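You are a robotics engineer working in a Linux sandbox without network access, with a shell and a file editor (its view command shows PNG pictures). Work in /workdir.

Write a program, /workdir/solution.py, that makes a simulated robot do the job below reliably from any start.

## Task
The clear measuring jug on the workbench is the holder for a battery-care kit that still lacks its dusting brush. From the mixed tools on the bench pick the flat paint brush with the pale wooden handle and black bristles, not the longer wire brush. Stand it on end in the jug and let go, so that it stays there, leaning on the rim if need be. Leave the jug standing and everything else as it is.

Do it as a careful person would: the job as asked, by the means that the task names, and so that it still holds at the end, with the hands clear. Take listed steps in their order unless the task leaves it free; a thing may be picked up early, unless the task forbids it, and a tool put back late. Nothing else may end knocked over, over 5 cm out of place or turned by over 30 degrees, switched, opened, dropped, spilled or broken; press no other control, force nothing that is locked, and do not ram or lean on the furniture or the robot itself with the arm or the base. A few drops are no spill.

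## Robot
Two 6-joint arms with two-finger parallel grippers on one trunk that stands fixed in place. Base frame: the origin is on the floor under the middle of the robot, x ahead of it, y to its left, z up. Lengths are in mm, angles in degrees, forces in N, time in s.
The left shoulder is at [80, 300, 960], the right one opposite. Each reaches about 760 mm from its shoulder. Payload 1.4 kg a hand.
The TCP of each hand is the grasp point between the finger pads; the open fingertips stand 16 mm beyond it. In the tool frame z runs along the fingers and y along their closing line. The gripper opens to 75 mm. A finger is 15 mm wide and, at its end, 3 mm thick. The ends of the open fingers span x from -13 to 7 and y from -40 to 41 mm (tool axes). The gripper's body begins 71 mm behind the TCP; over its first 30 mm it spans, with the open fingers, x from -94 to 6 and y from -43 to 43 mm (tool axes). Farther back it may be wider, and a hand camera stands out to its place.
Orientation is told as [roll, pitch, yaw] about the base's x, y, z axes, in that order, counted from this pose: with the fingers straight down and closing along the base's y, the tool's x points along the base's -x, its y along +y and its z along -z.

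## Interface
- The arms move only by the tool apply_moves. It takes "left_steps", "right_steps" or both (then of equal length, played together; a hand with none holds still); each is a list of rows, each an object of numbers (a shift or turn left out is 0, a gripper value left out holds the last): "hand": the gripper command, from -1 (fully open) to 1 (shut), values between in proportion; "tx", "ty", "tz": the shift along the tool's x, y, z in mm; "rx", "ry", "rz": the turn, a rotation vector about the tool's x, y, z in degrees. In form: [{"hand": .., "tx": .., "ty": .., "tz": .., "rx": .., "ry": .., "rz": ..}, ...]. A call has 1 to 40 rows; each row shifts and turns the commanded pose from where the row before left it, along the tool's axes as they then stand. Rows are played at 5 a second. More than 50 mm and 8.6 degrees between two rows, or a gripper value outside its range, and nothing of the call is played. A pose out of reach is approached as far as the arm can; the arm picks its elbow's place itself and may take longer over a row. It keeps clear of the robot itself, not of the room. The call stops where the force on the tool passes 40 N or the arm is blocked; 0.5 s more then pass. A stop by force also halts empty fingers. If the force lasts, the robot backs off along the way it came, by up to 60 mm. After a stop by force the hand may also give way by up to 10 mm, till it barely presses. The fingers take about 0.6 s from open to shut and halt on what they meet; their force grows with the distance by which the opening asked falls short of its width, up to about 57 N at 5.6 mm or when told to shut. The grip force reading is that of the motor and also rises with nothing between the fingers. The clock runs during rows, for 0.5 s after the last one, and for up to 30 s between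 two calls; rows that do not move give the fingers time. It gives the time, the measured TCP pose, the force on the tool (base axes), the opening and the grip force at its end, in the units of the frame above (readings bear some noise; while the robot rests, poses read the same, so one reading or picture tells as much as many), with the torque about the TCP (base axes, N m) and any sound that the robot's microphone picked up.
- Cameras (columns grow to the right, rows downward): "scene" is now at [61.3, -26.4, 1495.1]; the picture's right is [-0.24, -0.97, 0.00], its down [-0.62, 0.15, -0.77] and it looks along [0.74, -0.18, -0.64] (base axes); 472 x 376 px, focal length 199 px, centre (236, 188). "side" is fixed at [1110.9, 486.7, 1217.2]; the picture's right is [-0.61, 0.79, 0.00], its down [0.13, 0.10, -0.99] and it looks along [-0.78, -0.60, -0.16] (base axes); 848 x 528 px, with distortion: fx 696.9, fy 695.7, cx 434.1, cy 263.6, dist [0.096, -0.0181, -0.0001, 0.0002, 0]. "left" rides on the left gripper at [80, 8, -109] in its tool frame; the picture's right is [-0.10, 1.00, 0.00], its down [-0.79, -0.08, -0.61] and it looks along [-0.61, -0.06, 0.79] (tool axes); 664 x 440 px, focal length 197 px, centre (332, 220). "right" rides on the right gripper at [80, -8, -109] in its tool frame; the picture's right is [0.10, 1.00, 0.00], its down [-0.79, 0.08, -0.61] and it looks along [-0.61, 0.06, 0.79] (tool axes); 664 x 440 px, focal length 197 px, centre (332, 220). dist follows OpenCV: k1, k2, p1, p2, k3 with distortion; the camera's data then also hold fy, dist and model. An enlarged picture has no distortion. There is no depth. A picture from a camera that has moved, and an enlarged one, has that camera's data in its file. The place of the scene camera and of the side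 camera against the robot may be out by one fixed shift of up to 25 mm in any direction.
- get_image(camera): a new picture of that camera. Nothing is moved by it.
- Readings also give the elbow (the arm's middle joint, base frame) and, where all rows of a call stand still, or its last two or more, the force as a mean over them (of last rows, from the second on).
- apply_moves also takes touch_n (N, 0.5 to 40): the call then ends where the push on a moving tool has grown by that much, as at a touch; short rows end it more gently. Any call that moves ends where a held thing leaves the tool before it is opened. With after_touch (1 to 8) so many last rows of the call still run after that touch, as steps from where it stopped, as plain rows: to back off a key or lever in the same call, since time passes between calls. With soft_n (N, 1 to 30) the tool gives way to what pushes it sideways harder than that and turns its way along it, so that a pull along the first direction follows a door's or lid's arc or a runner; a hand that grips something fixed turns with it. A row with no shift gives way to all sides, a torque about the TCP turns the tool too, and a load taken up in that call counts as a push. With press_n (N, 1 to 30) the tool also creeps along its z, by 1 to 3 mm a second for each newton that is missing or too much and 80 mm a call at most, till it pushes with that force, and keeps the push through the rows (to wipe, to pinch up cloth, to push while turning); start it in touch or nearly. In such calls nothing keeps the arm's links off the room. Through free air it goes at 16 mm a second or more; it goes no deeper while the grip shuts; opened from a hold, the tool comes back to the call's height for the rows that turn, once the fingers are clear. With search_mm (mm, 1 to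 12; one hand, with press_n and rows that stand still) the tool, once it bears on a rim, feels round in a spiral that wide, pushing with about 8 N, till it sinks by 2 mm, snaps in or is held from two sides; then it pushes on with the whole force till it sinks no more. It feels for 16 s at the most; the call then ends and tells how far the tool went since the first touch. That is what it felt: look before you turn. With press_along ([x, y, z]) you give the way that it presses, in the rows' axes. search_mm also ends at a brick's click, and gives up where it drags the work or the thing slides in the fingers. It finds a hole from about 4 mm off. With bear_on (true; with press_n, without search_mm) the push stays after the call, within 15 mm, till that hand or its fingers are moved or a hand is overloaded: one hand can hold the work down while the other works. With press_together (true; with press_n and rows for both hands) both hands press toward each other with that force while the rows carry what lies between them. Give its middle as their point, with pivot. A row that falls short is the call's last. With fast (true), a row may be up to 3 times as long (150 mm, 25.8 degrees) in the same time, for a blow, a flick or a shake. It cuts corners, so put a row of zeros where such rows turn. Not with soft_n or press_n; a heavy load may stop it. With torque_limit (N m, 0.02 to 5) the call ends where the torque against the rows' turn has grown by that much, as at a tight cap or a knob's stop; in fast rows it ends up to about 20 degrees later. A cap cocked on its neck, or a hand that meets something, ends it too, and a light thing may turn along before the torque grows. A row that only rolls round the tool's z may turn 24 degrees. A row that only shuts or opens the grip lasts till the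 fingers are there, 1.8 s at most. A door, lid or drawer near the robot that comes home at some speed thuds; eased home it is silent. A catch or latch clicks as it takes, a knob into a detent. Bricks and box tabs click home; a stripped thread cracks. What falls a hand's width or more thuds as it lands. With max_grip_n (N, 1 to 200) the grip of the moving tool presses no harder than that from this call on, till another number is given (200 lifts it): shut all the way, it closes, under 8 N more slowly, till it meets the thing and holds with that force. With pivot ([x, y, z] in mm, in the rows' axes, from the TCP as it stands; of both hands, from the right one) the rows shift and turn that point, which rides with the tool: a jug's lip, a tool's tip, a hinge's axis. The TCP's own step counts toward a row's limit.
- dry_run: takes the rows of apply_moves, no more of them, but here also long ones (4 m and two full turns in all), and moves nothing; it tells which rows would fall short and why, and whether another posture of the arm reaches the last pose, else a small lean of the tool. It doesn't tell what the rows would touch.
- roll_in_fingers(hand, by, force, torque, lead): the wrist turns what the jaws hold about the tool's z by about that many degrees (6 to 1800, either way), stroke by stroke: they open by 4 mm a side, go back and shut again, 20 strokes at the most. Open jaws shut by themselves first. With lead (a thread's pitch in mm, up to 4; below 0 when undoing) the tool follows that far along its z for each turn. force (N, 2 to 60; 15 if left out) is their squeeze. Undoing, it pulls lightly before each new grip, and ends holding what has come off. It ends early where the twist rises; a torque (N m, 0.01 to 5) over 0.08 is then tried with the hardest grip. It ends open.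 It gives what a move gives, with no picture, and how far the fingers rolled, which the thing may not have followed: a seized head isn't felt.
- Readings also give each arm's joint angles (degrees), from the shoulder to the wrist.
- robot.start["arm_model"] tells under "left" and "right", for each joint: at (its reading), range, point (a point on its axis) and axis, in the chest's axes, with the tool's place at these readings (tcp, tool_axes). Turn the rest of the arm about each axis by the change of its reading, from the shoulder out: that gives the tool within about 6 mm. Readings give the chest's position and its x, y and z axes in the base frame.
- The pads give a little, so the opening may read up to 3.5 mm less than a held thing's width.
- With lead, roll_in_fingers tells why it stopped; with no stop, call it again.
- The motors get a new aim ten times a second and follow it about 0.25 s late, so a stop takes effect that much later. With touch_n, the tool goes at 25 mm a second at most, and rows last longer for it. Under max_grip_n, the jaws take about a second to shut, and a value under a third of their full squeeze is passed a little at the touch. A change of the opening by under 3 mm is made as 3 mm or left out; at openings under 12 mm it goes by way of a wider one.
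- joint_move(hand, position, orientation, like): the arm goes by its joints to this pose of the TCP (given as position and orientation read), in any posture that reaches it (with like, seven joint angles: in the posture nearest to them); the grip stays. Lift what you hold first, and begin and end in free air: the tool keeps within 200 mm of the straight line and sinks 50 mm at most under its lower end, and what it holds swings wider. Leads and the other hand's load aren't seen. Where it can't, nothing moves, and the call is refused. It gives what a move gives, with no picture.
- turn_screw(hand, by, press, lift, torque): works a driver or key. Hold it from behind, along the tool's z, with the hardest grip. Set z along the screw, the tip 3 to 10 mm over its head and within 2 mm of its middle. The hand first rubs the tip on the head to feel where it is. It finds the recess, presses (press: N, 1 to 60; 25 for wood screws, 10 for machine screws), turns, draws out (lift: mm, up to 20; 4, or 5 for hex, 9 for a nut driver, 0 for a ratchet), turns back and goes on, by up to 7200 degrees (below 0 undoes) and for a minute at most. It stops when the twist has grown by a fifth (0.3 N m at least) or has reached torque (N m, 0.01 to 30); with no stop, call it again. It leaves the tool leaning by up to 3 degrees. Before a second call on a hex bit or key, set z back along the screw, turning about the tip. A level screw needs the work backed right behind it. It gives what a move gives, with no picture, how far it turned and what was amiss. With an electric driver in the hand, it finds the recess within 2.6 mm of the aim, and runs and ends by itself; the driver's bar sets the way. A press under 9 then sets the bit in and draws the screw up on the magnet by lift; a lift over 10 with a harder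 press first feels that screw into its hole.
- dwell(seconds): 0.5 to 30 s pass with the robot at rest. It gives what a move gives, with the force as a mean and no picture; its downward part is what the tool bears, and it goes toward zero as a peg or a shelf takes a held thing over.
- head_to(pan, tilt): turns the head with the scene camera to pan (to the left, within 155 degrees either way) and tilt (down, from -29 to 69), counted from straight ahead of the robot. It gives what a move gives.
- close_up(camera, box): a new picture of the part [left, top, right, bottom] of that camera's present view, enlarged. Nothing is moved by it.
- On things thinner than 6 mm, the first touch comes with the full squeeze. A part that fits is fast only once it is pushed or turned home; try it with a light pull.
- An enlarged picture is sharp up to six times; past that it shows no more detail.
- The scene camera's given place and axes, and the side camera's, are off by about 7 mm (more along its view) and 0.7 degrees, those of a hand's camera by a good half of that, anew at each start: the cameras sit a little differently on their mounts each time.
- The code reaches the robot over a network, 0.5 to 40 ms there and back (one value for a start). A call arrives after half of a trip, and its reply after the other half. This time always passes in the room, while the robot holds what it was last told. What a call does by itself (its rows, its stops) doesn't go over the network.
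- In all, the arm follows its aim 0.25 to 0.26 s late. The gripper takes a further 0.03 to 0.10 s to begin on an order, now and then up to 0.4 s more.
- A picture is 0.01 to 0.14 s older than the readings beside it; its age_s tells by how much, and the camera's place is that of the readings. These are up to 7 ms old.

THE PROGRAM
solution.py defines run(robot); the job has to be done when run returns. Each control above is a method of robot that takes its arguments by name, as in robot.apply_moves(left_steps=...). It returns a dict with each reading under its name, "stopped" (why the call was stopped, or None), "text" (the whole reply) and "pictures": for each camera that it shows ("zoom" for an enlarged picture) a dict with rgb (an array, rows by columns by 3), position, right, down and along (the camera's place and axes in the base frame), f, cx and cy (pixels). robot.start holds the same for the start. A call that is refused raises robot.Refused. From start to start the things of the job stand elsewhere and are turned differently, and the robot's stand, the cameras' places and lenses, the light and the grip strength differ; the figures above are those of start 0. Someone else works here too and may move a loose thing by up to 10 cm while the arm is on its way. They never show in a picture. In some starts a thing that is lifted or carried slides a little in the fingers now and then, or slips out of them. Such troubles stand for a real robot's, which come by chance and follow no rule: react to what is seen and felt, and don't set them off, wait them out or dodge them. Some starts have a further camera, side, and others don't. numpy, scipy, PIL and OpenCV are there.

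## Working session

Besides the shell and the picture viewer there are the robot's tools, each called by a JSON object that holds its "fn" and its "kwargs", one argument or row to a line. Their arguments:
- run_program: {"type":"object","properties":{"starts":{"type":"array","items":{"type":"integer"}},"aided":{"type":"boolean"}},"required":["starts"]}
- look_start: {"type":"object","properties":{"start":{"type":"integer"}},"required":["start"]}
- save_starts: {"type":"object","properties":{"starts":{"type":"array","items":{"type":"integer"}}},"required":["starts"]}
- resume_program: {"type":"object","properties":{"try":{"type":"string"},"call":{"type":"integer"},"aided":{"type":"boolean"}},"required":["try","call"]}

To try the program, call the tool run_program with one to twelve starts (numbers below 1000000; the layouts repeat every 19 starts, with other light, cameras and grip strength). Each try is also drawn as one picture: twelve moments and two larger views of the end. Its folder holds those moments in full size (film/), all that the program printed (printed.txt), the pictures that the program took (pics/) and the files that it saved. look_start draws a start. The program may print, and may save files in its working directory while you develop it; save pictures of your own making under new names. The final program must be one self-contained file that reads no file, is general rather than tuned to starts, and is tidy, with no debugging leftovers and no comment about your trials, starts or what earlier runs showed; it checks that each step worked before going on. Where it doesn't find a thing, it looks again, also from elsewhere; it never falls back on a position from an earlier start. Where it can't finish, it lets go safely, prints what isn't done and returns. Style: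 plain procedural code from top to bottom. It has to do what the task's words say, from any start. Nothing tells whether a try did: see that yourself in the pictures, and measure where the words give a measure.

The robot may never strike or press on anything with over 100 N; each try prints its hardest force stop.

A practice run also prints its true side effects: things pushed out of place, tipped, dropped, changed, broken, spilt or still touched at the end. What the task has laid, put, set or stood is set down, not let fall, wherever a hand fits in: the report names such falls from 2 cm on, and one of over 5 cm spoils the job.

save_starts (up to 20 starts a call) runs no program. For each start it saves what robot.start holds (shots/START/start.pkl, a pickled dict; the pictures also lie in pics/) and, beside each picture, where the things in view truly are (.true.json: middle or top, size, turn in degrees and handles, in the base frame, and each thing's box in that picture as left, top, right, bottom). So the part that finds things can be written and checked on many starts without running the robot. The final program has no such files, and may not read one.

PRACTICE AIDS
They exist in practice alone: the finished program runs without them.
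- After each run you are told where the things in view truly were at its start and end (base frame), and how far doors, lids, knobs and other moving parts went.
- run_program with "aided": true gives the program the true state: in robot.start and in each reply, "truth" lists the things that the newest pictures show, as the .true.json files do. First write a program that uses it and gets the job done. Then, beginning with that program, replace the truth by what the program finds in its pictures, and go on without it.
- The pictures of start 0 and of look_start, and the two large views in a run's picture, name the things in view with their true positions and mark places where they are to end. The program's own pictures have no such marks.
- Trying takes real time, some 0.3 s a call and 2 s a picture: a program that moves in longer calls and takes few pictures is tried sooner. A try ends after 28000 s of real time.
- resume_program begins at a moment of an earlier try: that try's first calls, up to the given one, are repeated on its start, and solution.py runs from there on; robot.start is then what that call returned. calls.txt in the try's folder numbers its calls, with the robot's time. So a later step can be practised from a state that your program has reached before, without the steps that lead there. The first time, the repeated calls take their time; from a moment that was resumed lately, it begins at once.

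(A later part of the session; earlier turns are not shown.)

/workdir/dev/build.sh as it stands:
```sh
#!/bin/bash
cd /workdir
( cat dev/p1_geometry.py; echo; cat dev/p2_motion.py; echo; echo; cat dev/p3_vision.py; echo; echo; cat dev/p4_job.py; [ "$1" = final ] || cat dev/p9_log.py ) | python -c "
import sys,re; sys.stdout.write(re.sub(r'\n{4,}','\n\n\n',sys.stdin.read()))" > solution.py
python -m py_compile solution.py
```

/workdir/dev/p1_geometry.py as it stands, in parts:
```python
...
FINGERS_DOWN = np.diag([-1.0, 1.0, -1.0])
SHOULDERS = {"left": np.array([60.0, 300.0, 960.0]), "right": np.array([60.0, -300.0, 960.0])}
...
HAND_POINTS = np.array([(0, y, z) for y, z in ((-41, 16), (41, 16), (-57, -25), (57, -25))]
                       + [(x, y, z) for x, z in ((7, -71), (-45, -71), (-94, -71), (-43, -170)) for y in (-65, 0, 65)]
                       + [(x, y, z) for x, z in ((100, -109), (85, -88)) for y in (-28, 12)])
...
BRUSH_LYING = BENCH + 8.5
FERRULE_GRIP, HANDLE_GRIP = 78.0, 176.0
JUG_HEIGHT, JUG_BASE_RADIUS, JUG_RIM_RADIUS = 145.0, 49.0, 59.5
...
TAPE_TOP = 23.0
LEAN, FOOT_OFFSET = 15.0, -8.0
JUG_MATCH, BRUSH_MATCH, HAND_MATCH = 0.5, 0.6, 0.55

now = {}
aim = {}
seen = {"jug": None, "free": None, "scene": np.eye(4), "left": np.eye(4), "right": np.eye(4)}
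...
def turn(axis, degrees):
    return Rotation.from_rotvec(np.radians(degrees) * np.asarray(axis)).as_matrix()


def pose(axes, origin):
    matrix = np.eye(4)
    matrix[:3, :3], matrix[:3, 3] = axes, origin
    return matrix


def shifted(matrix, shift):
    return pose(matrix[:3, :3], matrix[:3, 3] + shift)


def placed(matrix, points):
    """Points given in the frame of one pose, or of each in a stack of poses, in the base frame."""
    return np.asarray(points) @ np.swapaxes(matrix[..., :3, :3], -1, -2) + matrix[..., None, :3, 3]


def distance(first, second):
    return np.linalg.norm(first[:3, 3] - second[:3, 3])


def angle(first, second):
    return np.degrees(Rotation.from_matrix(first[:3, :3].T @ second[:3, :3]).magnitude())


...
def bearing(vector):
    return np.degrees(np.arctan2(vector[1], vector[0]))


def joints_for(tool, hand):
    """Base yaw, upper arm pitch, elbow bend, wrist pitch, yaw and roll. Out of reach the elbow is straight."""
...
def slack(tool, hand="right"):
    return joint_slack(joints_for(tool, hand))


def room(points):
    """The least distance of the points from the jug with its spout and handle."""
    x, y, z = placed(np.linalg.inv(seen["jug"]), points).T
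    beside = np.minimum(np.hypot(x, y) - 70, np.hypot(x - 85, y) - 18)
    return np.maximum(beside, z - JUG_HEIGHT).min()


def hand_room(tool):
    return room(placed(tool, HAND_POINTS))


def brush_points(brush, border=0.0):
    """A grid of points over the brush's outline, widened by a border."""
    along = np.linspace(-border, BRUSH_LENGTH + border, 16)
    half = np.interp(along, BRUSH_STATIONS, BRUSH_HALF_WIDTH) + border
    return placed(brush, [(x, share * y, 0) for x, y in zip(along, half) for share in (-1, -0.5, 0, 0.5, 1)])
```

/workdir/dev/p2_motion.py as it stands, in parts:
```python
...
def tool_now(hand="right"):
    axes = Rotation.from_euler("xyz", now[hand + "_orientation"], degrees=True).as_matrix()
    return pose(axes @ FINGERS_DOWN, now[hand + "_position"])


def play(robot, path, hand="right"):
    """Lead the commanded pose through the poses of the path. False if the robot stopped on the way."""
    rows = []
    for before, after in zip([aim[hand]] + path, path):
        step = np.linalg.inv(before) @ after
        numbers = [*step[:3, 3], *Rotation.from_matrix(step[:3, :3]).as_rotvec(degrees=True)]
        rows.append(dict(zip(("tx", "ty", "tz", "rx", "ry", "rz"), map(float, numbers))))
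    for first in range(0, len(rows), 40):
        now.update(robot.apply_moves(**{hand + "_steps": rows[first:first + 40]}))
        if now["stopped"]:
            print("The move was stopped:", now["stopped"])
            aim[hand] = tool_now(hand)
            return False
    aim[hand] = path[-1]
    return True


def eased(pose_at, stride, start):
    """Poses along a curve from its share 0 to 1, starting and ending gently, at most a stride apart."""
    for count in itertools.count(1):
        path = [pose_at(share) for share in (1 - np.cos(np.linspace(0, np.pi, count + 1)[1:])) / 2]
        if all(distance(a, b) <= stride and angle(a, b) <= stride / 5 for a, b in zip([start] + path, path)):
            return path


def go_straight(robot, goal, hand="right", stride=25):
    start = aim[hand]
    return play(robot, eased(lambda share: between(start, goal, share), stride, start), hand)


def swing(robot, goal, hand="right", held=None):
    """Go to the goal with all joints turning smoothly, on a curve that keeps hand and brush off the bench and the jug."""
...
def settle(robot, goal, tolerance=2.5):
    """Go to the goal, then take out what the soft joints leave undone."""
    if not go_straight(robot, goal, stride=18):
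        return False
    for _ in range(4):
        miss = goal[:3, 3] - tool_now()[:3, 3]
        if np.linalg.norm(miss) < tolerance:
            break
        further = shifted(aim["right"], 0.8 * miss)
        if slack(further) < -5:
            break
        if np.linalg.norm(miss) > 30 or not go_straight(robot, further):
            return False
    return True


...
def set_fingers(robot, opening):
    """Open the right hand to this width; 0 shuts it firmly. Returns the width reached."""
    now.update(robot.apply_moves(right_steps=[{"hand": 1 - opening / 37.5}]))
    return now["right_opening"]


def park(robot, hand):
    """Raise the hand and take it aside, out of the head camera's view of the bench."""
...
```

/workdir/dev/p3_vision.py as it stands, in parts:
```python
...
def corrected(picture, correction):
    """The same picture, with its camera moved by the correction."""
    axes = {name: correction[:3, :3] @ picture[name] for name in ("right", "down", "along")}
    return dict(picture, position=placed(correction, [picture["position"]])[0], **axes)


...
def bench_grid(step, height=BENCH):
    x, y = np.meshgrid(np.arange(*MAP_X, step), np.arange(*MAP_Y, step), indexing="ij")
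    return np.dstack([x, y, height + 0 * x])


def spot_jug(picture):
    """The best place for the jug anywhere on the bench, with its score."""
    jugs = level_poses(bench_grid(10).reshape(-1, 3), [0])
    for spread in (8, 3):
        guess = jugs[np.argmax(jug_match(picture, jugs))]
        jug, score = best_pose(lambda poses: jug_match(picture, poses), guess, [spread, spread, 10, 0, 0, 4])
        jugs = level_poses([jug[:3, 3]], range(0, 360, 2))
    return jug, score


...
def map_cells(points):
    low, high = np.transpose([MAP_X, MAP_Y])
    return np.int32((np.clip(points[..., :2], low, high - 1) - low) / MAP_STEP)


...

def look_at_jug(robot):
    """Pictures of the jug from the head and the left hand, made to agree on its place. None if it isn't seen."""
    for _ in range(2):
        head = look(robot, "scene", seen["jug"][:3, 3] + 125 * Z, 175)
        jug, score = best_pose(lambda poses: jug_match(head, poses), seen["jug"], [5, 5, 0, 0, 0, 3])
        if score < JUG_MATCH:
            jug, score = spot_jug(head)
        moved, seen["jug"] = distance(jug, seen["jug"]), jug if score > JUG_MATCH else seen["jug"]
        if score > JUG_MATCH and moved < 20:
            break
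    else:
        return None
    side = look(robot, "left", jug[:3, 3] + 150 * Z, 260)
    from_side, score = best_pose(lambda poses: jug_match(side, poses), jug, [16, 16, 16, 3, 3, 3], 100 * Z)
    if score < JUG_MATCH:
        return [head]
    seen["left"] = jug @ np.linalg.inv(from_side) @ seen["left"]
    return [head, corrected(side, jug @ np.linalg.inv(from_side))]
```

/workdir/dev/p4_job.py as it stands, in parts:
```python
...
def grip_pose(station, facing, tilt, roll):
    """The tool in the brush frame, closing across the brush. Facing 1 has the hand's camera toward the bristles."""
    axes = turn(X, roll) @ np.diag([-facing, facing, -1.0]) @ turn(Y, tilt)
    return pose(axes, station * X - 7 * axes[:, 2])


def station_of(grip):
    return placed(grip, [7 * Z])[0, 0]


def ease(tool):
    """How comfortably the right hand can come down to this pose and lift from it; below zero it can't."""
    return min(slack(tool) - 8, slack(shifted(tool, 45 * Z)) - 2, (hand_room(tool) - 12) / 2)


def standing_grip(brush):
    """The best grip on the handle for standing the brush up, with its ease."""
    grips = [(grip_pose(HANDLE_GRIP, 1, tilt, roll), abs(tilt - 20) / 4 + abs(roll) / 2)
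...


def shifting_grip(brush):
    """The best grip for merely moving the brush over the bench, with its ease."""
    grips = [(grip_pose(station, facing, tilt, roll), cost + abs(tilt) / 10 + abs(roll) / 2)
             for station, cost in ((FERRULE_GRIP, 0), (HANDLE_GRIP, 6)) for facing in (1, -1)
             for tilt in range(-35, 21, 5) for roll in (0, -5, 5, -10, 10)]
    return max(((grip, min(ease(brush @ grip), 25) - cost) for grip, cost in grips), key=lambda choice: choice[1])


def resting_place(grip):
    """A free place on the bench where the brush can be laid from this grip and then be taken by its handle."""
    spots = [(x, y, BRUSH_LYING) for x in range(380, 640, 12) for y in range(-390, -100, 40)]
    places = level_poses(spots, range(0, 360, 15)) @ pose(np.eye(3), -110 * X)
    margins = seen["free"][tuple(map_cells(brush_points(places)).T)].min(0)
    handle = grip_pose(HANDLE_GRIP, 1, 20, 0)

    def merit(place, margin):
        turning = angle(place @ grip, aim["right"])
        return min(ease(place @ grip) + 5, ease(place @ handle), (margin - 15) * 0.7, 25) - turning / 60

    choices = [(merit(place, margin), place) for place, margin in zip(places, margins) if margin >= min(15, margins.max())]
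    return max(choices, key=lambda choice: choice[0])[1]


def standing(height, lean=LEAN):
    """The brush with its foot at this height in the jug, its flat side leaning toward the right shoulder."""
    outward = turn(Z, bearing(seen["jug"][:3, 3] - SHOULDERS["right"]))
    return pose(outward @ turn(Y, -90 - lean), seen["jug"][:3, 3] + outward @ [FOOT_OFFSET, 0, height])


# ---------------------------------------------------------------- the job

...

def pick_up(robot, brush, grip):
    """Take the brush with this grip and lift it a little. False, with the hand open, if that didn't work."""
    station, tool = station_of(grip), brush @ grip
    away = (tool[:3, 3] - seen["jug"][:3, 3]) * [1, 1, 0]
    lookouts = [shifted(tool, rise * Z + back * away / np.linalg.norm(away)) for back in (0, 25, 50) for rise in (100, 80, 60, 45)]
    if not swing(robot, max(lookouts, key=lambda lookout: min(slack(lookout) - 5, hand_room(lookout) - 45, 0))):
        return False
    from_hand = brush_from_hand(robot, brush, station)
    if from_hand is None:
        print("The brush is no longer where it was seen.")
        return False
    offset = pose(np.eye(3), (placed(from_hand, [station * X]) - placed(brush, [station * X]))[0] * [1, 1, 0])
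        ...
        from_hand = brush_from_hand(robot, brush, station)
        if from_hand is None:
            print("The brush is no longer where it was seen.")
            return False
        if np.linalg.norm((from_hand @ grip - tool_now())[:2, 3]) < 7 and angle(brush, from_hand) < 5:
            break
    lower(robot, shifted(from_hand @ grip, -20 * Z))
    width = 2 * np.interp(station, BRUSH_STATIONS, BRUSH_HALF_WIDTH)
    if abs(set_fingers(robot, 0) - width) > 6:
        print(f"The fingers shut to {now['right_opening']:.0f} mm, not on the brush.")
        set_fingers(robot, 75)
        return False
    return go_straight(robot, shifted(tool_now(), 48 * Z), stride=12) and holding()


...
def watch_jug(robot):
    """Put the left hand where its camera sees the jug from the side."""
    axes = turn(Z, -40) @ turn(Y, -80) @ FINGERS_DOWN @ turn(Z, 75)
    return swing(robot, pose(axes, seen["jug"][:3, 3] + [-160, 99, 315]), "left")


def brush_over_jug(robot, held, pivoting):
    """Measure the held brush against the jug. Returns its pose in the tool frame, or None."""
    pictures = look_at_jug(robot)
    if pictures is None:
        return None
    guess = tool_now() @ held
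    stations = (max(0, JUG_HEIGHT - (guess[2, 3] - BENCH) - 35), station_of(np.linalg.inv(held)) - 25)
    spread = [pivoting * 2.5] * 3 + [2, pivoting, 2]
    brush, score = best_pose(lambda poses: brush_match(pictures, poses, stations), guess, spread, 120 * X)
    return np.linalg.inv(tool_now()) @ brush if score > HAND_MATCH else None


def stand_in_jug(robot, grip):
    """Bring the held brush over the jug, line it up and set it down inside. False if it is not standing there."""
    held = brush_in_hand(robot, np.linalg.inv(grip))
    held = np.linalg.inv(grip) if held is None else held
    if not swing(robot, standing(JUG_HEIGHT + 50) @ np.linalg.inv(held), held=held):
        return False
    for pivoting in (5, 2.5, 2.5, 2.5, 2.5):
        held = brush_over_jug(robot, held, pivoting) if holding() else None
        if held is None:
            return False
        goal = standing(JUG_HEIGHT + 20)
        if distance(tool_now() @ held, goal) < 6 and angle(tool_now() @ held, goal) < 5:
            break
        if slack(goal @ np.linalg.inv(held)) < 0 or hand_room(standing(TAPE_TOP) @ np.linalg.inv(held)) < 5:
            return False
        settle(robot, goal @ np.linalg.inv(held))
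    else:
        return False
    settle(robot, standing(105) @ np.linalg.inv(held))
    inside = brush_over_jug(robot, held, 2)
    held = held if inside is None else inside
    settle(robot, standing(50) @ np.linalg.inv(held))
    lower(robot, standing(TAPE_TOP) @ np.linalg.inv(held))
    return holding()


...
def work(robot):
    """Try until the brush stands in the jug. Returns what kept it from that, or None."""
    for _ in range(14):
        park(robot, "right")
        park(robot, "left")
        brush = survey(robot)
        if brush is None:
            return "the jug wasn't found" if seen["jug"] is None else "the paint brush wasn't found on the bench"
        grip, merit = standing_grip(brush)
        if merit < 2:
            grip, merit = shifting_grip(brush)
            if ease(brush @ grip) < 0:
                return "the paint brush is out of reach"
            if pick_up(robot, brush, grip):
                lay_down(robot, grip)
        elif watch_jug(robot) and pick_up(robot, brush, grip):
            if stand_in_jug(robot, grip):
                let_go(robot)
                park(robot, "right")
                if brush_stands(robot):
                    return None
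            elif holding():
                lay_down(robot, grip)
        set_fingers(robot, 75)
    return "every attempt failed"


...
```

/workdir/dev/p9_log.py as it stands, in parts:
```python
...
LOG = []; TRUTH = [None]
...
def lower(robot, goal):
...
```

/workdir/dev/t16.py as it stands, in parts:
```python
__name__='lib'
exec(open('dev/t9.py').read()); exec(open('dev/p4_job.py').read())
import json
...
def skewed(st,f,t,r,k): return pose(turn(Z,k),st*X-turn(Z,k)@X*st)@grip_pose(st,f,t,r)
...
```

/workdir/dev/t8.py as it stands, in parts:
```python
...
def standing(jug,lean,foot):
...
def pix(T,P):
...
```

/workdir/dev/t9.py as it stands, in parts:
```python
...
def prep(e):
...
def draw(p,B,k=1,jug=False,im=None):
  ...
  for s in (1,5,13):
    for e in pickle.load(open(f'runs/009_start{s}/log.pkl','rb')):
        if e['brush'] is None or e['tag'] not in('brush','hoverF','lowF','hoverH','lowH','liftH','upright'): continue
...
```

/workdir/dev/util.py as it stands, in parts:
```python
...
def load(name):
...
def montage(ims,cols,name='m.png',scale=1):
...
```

```bash
cd /workdir; cat dev/p1_geometry.py dev/p2_motion.py > solution.py; cat >> solution.py <<'E'
def run(robot):
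    now.update(robot.start); aim.update({h: tool_now(h) for h in SHOULDERS})
    park(robot,'right'); print(now['text'][:300]); print(list(now))
    g=shifted(aim['right'],[350,0,60]); go_straight(robot,g); print(g[:3,3],now['stopped'],now['text'][:600])
    go_straight(robot,shifted(g,[-100,0,0])); print(now['text'][:300])
E
```

```text
(no output)
```

{"fn": "run_program", "kwargs": {
  "starts": [0],
  "aided": true
}}

```text
start 0: the program ran to its end; ended at 8 s after 4 calls; force stops 0; side effects: none; picture: runs/011_start0/film.png
truly, at the start (base frame, mm): paint brush middle [578.0, -195.0, 828.0], turned 169.0 degrees; measuring jug middle [630.0, 135.0, 892.0], turned -90.0 degrees; cross screwdriver middle [520.0, 220.0, 835.0], turned -90.0 degrees; insulating tape middle [660.0, 300.0, 829.0], turned -90.0 degrees; insulating tape middle [630.0, 150.0, 833.0], turned -90.0 degrees; right bench drawer middle [691.0, -337.0, 701.0], slid to 0.0 (shut 0.0, open 360.0); middle bench drawer middle [691.0, 230.0, 701.0], slid to 0.0 (shut 0.0, open 360.0); left red link clamp middle [765.0, 291.0, 827.0], turned -90.0 degrees; wing nut of the black inverter clamp middle [773.0, -299.0, 827.0], turned to 0.0 degrees (shut 0.0, open 180.0); right red link clamp middle [765.0, -211.0, 827.0], turned 90.0 degrees; wing nut of the right red link clamp middle [782.0, -241.0, 828.0], turned to -0.0 degrees (shut 0.0, open 180.0); black inverter clamp middle [790.0, -329.0, 827.0], turned -90.0 degrees; left black link clamp middle [835.0, 291.0, 827.0], turned -90.0 degrees
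truly, at the end (base frame, mm): paint brush middle [578.0, -195.0, 828.0], turned 169.0 degrees; measuring jug middle [630.0, 135.0, 892.0], turned -90.0 degrees; cross screwdriver middle [520.0, 220.0, 835.0], turned -90.0 degrees; insulating tape middle [660.0, 300.0, 829.0], turned -90.0 degrees; insulating tape middle [630.0, 150.0, 833.0], turned -90.0 degrees; middle bench drawer middle [691.0, 230.0, 701.0], slid to 0.0 (shut 0.0, open 360.0); left red link clamp middle [765.0, 291.0, 827.0], turned -90.0 degrees; wing nut of the black inverter clamp middle [773.0, -299.0, 827.0], turned to 0.0 degrees (shut 0.0, open 180.0); left black link clamp middle [835.0, 291.0, 827.0], turned -90.0 degrees; black inverter clamp middle [790.0, -329.0, 827.0], turned -90.0 degrees; right bench drawer middle [691.0, -337.0, 701.0], slid to 0.0 (shut 0.0, open 360.0)
truly, parts that move: right bench drawer slides from 0 (shut) to 360 (open) mm: 0 at the start, 0 to 0 on the way, 0 at the end; middle bench drawer slides from 0 (shut) to 360 (open) mm: 0 at the start, 0 to 0 on the way, 0 at the end; wing nut of the black inverter clamp turns from 0 (shut) to 180 (open) degrees: 0 at the start, 0 to 0 on the way, 0 at the end; wing nut of the right red link clamp turns from 0 (shut) to 180 (open) degrees: -0 at the start, -0 to -0 on the way, -0 at the end
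time: 3.9
left_position: [398.4, 299.3, 885.8]
left_orientation: [0.4, -0.3, -0.5]
left_force: [1.0, -0.8, -0.4]
left_torque: [-0.01, 0.03, 0.0]
left_opening: 74.9
left_gripper_force: 0.0
left_joint angles: [0.3, 26.7, 0.0, 93.1, 59.9, 90.4, -0.2]
left_elbow: [197.8, 299.1, 1196.0]
right_position: [
['stopped', 'text', 'time', 'left_position', 'left_orientation', 'left_force', 'left_torque', 'left_opening', 'left_gripper_force', 'left_joint angles', 'left_elbow', 'right_position', 'right_orientation', 'right_force', 'right_torque', 'right_opening', 'right_gripper_force', 'right_joint angles', 'right_elbow', 'chest position', 'chest axes', 'head pan, tilt', 'truth', 'pictures', 'arm_model', "right joints allow a turn about the tool's z of"]
[ 740. -455. 1080.] None time: 6.4
left_position: [398.4, 299.4, 885.8]
left_orientation: [0.4, -0.3, -0.5]
left_force: [-0.1, 0.2, 0.8]
left_torque: [0.02, -0.01, 0.0]
left_opening: 74.9
left_gripper_force: 0.1
left_joint angles: [0.3, 26.7, 0.0, 93.1, 59.9, 90.4, -0.2]
left_elbow: [197.8, 299.1, 1196.0]
right_position: [537.1, -461.5, 1055.6]
right_orientation: [1.1, -30.4, -25.4]
right_force: [-4.5, 1.6, -2.1]
right_torque: [-0.12, -0.54, 0.03]
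right_opening: 74.9
right_gripper_force: 0.0
right_joint angles: [-18.4, 48.4, 0.0, 18.8, 82.4, 92.5, 6.1]
right_elbow: [265.9, -368.9, 1135.0]
right hand out of reach, appr
time: 8.1
left_position: [398.4, 299.3, 885.8]
left_orientation: [0.4, -0.3, -0.5]
left_force: [-0.5, 0.1, 0.2]
left_torque: [0.01, -0.02, -0.02]
left_opening: 74.9
left_gripper_force: 0.0
left_joint angles: [0.3, 26.7, 0.0, 93.1, 59.9, 90.4, -0.2]
left_elbow: [197.8, 299.1, 1196.0]
right_position:
```

```bash
cd /workdir; cat > dev/show.py <<'E'
# show logged fits: cols scale regex(tag:cam) runs...
import sys,re; args=sys.argv[1:]; __name__='lib'
exec(open('dev/t9.py').read())
ims=[]
for pat in args[3:]:
  pat,_,rng=pat.partition('@'); lo,hi=map(float,rng.split('-')) if rng else (0,1e9)
  for d in sorted(glob.glob(pat)):
    L=pickle.load(open(d+'/log.pkl','rb'))
    for i,e in enumerate(L):
        if re.fullmatch(args[2],e['tag']+':'+e['cam']) and lo<=e['time']<=hi:
            p=prep(e); im=np.ascontiguousarray(p['rgb']).copy(); fits=list(e['fits']); txt=''
            if e['tag']=='look_at_jug' and e['cam']=='scene' and i+1<len(L): fits+=[f for f in L[i+1]['fits'] if f['who'].startswith('brush')]
            if e['tag']=='survey': fits=[max(fits,key=lambda f:f['score'])] if fits else []
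            for f in fits:
                j=f['who'] in('look_at_jug','spot_jug'); q=p
                if not j and e['cam']=='left': q=corrected(p,L[i-1]['fits'][0]['pose']@np.linalg.inv(e['fits'][0]['pose']))
                draw(q,f['pose'],1,j,im); txt+=' %.2f'%f['score']
            cv2.putText(im,'%s %.0f%s'%(d.split('_')[-1][5:],e['time'],txt),(5,22),0,.7,(255,255,0),2); ims.append(im)
print(len(ims)); montage(ims,int(args[0]),scale=float(args[1]))
E
python dev/show.py 4 0.62 '(look_at_jug|let_go):.*' runs/010_start2
```

```text
11
```

View /workdir/m.png

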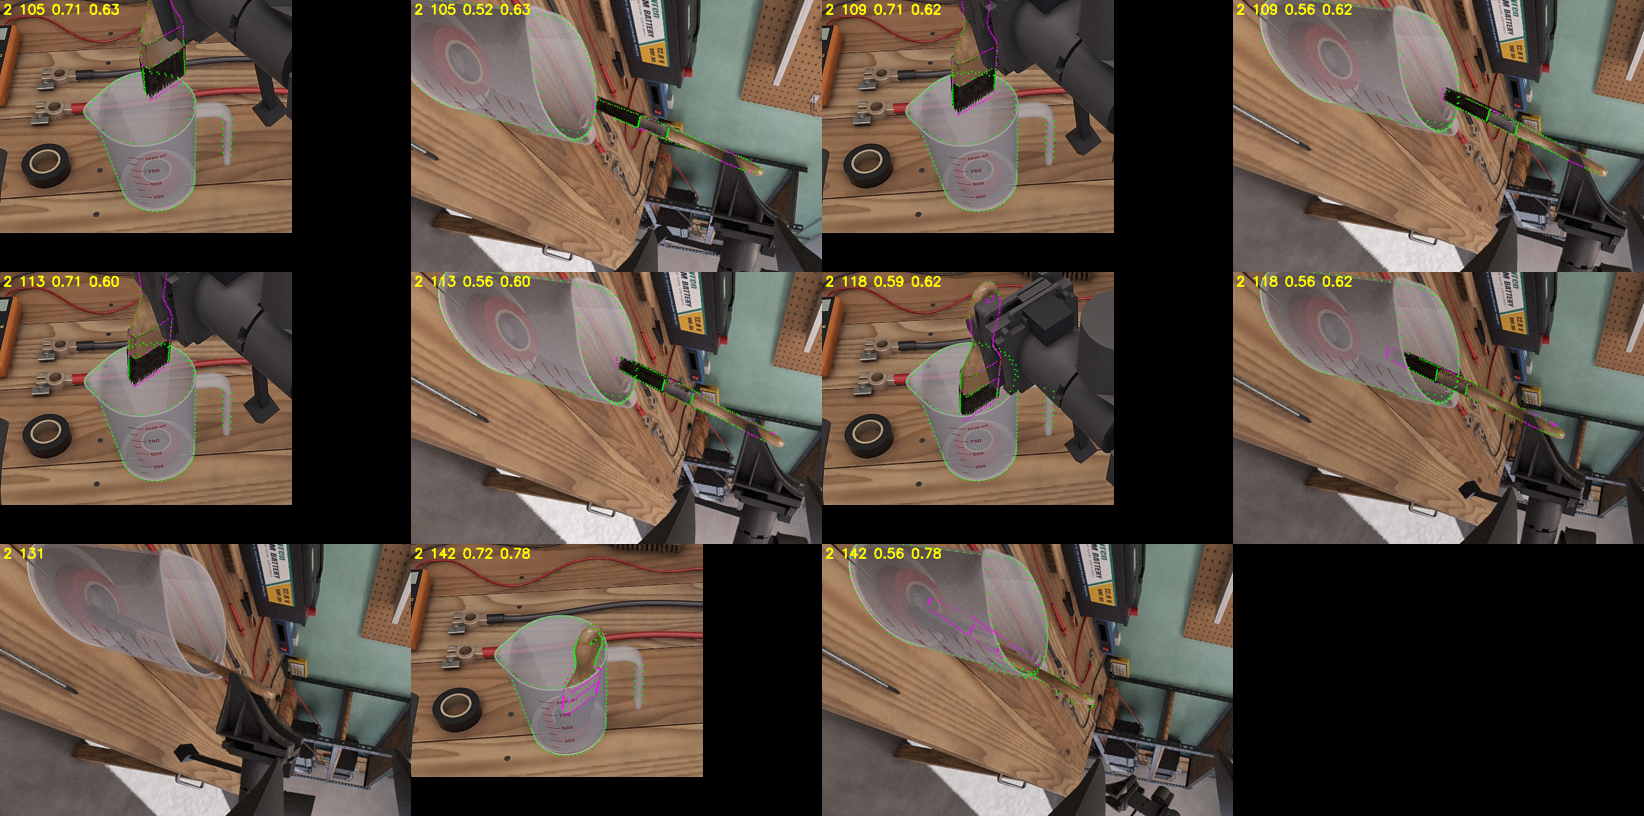

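```bash
cd /workdir; cat > dev/t8b.py <<'E'
exec(open('dev/t8.py').read().split('res=[]')[0])
jugs=[np.array([x,y,820.]) for x in(520,580,650) for y in(30,100,170)]
for psi,pitch,roll in((-40,-80,75),(-34,-80,75),(-34,-75,75),(-34,-75,70),(-32,-70,75),(-46,-80,75)):
    R=turn(Z,psi)@turn(Y,pitch)@FINGERS_DOWN@turn(Z,roll); off=turn(Z,130)@[300,0,330]-R@C; j=jugs[4]; T=pose(R,j+off)
    J=pix(T,np.vstack([j+[[49*np.cos(a),49*np.sin(a),0] for a in np.arange(8)*np.pi/4],j+[[62*np.cos(a),62*np.sin(a),145] for a in np.arange(8)*np.pi/4]]))
    print(psi,pitch,roll,off,J.min(0),J.max(0),pix(T,placed(standing(j,18,np.array([-8,0,190])),[[0,0,0],[95,0,0],[150,0,0]])).ravel(),round(min(slack(pose(R,j+off),'left') for j in jugs)))
E
python dev/t8b.py
```

```text
-40 -80 75 [-159.9   98.6  323.9] [93.8 27.7] [254.4 142.1] [263.4 108.8 322.7 144.9 355.4 164.7] 27
-34 -80 75 [-146.3  102.7  323.9] [99.6 58.7] [253.8 163.3] [262.  132.9 318.6 167.  350.3 186.1] 27
-34 -75 75 [-147.1  103.3  314.3] [137.3  63.7] [274.5 163.5] [281.7 134.9 334.8 169.8 365.7 190. ] 29
-34 -75 70 [-144.9  103.5  321. ] [125.2  44.5] [269.9 156.4] [276.5 130.  327.8 169.7 356.9 192.3] 33
-32 -70 75 [-144.3  105.9  304.9] [170.   76.4] [293.  170.5] [299.1 144.3 348.8 180.  378.7 201.4] 27
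-46 -80 75 [-173.8   95.9  323.9] [80.1 -8.9] [253.8 119.2] [263.8  81.9 326.9 120.9 361.  142. ] 21
```

```bash
cd /workdir; python - <<'E'
s=open('dev/p2_motion.py').read()
a=s.index("    for first in range(0, len(rows), 40):"); b=s.index("def eased")
s=s[:a]+'''    for first in range(0, len(rows), 40):
        now.update(robot.apply_moves(**{hand + "_steps": rows[first:first + 40]}))
        aim[hand] = path[first:first + 40][-1]
        if now["stopped"] or "out of reach" in now["text"] or distance(aim[hand], tool_now(hand)) > 50:
            print(f"The {hand} hand stopped short:", now["stopped"] or "it can't get there")
            aim[hand] = tool_now(hand)
            return False
    return True


'''+s[b:]
s=s.replace("        if slack(further) < -5:\n            break\n        if np.linalg.norm(miss) > 30 or not go_straight(robot, further):","        if slack(further) < 0:\n            break\n        if not go_straight(robot, further):")
open('dev/p2_motion.py','w').write(s)

s=open('dev/p4_job.py').read()
a=s.index("def shifting_grip"); b=s.index("def resting_place")
s=s[:a]+'''def skewed(brush, grip, skew):
    """The brush turned on the bench about the place of the grip, as closing fingers turn it when they come askew."""
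    pivot = station_of(grip) * X
    return brush @ pose(turn(Z, skew), pivot - turn(Z, skew) @ pivot)


def margin(points):
    return seen["free"][tuple(map_cells(points).T)].min(0)


def shifting_grip(brush):
    """The best grip and skew for merely moving the brush over the bench. A skew lets the hand lean farther out."""
    def merit(choice):
        station, facing, tilt, roll, skew = choice
        grip = grip_pose(station, facing, tilt, roll)
        turned = skewed(brush, grip, skew)
        worth = min(ease(turned @ grip), 22) - abs(tilt) / 10 - abs(roll) / 2 - abs(skew) / 6 - 5 * (station != FERRULE_GRIP)
        worth += min(margin(placed(turned @ grip, HAND_POINTS[:2])) - 9, 0) / 3
        if skew:
            worth += min(room(brush_points(turned)) - 10, 0) + min(margin(placed(turned, [20 * X, 90 * X])) - 20, 0) / 3
        return worth

    places = [(FERRULE_GRIP, 0), (HANDLE_GRIP, 0)] + [(NECK_GRIP, skew) for skew in (0, -20, 20, -30, 30, -40, 40)]
    *choice, skew = max(((station, facing, tilt, roll, skew) for station, skew in places for facing in (1, -1)
                         for tilt in range(-35, 21, 5) for roll in (0, -5, 5, -10, 10)), key=merit)
    return grip_pose(*choice), skew


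'''+s[b:]
s=s.replace('''    margins = seen["free"][tuple(map_cells(brush_points(places)).T)].min(0)
''','''    margins = margin(brush_points(places))
''')
s=s.replace('''    def merit(place, margin):
        turning = angle(place @ grip, aim["right"])
        return min(ease(place @ grip) + 5, ease(place @ handle), (margin - 15) * 0.7, 25) - turning / 60

    choices = [(merit(place, margin), place) for place, margin in zip(places, margins) if margin >= min(15, margins.max())]
    return max(choices, key=lambda choice: choice[0])[1]
''','''    def merit(index):
        tool = places[index] @ grip
        worth = min(ease(tool) + 5, ease(places[index] @ handle), 0.7 * (margins[index] - 15), 25)
        return worth + 3 * min(ease(tool), 0) - angle(tool, aim["right"]) / 60

    return places[max(np.flatnonzero(margins >= min(15, margins.max())), key=merit)]
''')
a=s.index("def standing(height"); b=s.index("# ---------------------------------------------------------------- the job")
s=s[:a]+'''def standing(height, lean):
    """The brush with its foot at this height in the jug, its flat side leaning toward the right shoulder."""
    outward = turn(Z, bearing(seen["jug"][:3, 3] - SHOULDERS["right"]))
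    offset = max(FOOT_OFFSET, (JUG_HEIGHT - height) * np.tan(np.radians(lean)) - 42)
    return pose(outward @ turn(Y, -90 - lean), seen["jug"][:3, 3] + outward @ [offset, 0, height])


def holding_pose(height, held):
    """The tool's pose for the brush at this height in the jug, leaning no more than the arm's reach asks for."""
    tools = [standing(height, lean) @ np.linalg.inv(held) for lean in np.arange(LEAN, 36, 2)]
    return max(tools, key=lambda tool: min(slack(tool), 18))


'''+s[b:]
s=s.replace('''def pick_up(robot, brush, grip):
    """Take the brush with this grip and lift it a little. False, with the hand open, if that didn't work."""
    station, tool = station_of(grip), brush @ grip
''','''def pick_up(robot, brush, grip, skew=0):
    """Take the brush with this grip and lift it a little. False if that didn't work."""
    station, grip = station_of(grip), skewed(np.eye(4), grip, skew) @ grip
    tool = brush @ grip
''')
s=s.replace("    if abs(set_fingers(robot, 0) - width) > 6:","    if not -6 < set_fingers(robot, 0) - width < 6 + abs(skew) / 4:")
s=s.replace('''    axes = turn(Z, -40) @ turn(Y, -80) @ FINGERS_DOWN @ turn(Z, 75)
    return swing(robot, pose(axes, seen["jug"][:3, 3] + [-160, 99, 315]), "left")''','''    axes = turn(Z, -34) @ turn(Y, -78) @ FINGERS_DOWN @ turn(Z, 75)
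    return swing(robot, pose(axes, seen["jug"][:3, 3] + [-147, 103, 320]), "left")''')
s=s.replace("standing(JUG_HEIGHT + 50) @ np.linalg.inv(held), held=held","holding_pose(JUG_HEIGHT + 50, held), held=held")
s=s.replace('''        goal = standing(JUG_HEIGHT + 20)
        if distance(tool_now() @ held, goal) < 6 and angle(tool_now() @ held, goal) < 5:
            break
        if slack(goal @ np.linalg.inv(held)) < 0 or hand_room(standing(TAPE_TOP) @ np.linalg.inv(held)) < 5:
            return False
        settle(robot, goal @ np.linalg.inv(held))
''','''        goal = holding_pose(JUG_HEIGHT + 20, held)
        if slack(goal) < 0 or hand_room(holding_pose(TAPE_TOP, held)) < 5:
            return False
        if distance(tool_now() @ held, goal @ held) < 8 and angle(tool_now(), goal) < 6:
            break
        settle(robot, goal)
''')
s=s.replace("standing(105) @ np.linalg.inv(held)","holding_pose(110, held)").replace("standing(50) @ np.linalg.inv(held)","holding_pose(50, held)").replace("lower(robot, standing(TAPE_TOP) @ np.linalg.inv(held))","lower(robot, holding_pose(TAPE_TOP, held))")
s=s.replace('''            grip, merit = shifting_grip(brush)
            if ease(brush @ grip) < 0:''','''            grip, skew = shifting_grip(brush)
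            if ease(skewed(brush, grip, skew) @ grip) < -4:''').replace("            if pick_up(robot, brush, grip):\n                lay_down","            if pick_up(robot, brush, grip, skew):\n                lay_down")
s=s.replace("score > HAND_MATCH else None\n\n\ndef stand_in_jug","score > 0.45 else None\n\n\ndef stand_in_jug")
s=s.replace("for _ in range(14):","for _ in range(6):")
open('dev/p4_job.py','w').write(s)
s=open('dev/p1_geometry.py').read()
s=s.replace("FERRULE_GRIP, HANDLE_GRIP = 78.0, 176.0","FERRULE_GRIP, NECK_GRIP, HANDLE_GRIP = 78.0, 140.0, 176.0").replace("JUG_MATCH, BRUSH_MATCH, HAND_MATCH = 0.5,","JUG_MATCH, BRUSH_MATCH, HAND_MATCH = 0.45,")
open('dev/p1_geometry.py','w').write(s)
s=open('dev/p9_log.py').read()
s=s.replace("def run(robot):","""_pick_up = pick_up
def pick_up(robot, brush, grip, skew=0):
    print('%3.0f pick' % now['time'], placed(brush, [110 * X])[0, :2].round(), round(bearing(brush[:3, 0])), 's', round(station_of(grip)), 'z', (grip[:3, 2] * 57.3)[:2].round(), 'skew', skew, 'ease %.0f' % ease(skewed(brush, grip, skew) @ grip), 'fits', ['%.2f' % max(f['score'] for f in e['fits']) for e in LOG[-3:] if e['fits']])
    r = _pick_up(robot, brush, grip, skew); print('   picked', r, now['right_opening']); return r
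def run(robot):""")
open('dev/p9_log.py','w').write(s)
E
dev/build.sh; cat > dev/t17.py <<'E'
__name__='lib'
exec(open('dev/t9.py').read()); exec(open('dev/p4_job.py').read())
seen['jug']=J=pose(turn(Z,-90),[580,100,820]); G=bench_grid(3); seen['free']=np.maximum(np.minimum(G[...,0]-(J[0,3]-160),J[0,3]+128-G[...,0]),0)
for c,y in(((634,-204),-98),((665,-206),-98),((620,-88),90),((571,-119),172),((654,-152),98)):
    B=pose(turn(Z,y),[*c,828.5])@pose(np.eye(3),-110*X); t=time.time(); g,k=shifting_grip(B); aim['right']=skewed(B,g,k)@g; P=resting_place(g)
    print(station_of(g),g[:3,2]*57,k,ease(aim['right']),placed(P,[110*X]),bearing(P[:3,0]),ease(P@g),standing_grip(P)[1],time.time()-t)
for jug in((630,150),(630,50),(530,50),(700,200)):
    seen['jug']=pose(turn(Z,-90),[*jug,820]); held=np.linalg.inv(grip_pose(176,1,20,0))
    print(jug,[(round(np.degrees(np.arccos((holding_pose(h,held)@held)[2,0]))),round(slack(holding_pose(h,held))),round(hand_room(holding_pose(h,held)))) for h in(195,165,110,50,23)])
E
python dev/t17.py
```

```text
140.0 [-32.7   8.1 -46. ] -20 27.758073603522462 [[ 512.  -270.   828.5]] -105.00000000000001 28.546546024399433 20.0 0.794846773147583
140.0 [-32.7   8.1 -46. ] -40 20.065979608449084 [[ 512.  -270.   828.5]] -105.00000000000001 28.546546024399433 20.0 0.7790107727050781
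140.0 [ 32.7  -8.1 -46. ] -20 0.760139569437694 [[ 488.  -310.   828.5]] 89.99999999999999 12.136279911311917 17.0 0.7819669246673584
78.0 [-28.5  -4.3 -49.2] 0 22.426025664095008 [[ 512.  -310.   828.5]] 105.00000000000001 36.34618037617216 20.0 0.7779848575592041
140.0 [ 32.7  -8.1 -46. ] -40 6.0120972654047655 [[ 488.  -310.   828.5]] 89.99999999999999 12.136279911311917 17.0 0.7758891582489014
(630, 150) [(17, 26, 125), (15, 28, 108), (15, 43, 86), (15, 54, 74), (15, 57, 47)]
(630, 50) [(15, 44, 130), (15, 52, 108), (15, 64, 86), (15, 57, 74), (15, 52, 47)]
(530, 50) [(15, 68, 130), (15, 63, 108), (15, 52, 86), (15, 42, 74), (15, 39, 47)]
(700, 200) [(29, 21, 105), (27, 23, 102), (23, 23, 98), (19, 21, 71), (19, 19, 44)]
```

```bash
cd /workdir; cat > dev/t18.py <<'E'
__name__='lib'
exec(open('dev/t9.py').read()); exec(open('dev/p4_job.py').read())
e=[e for e in pickle.load(open('runs/010_start0/log.pkl','rb')) if e['tag']=='brush_in_hand'][0]
seen.update(e['seen']); held=np.linalg.inv(e['tool'])@e['fits'][0]['pose']
G=standing(195,15)@np.linalg.inv(held); print(seen['jug'][:3,3],G[:3,3],joints_for(G,'right'),held[:3,3]); G=holding_pose(195,held); print(G[:3,3],joints_for(G,'right'))
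E
python dev/t18.py
```

```text
[632. 156. 820.] [ 584.3  123.5 1184.8] [ 41.4  35.2   0.   42.7 -10.4   1. ] [162.    3.2  71.1]
[ 575.2  116.2 1180.9] [ 41.5  51.4  35.   19.9 -10.5   0.9]
```

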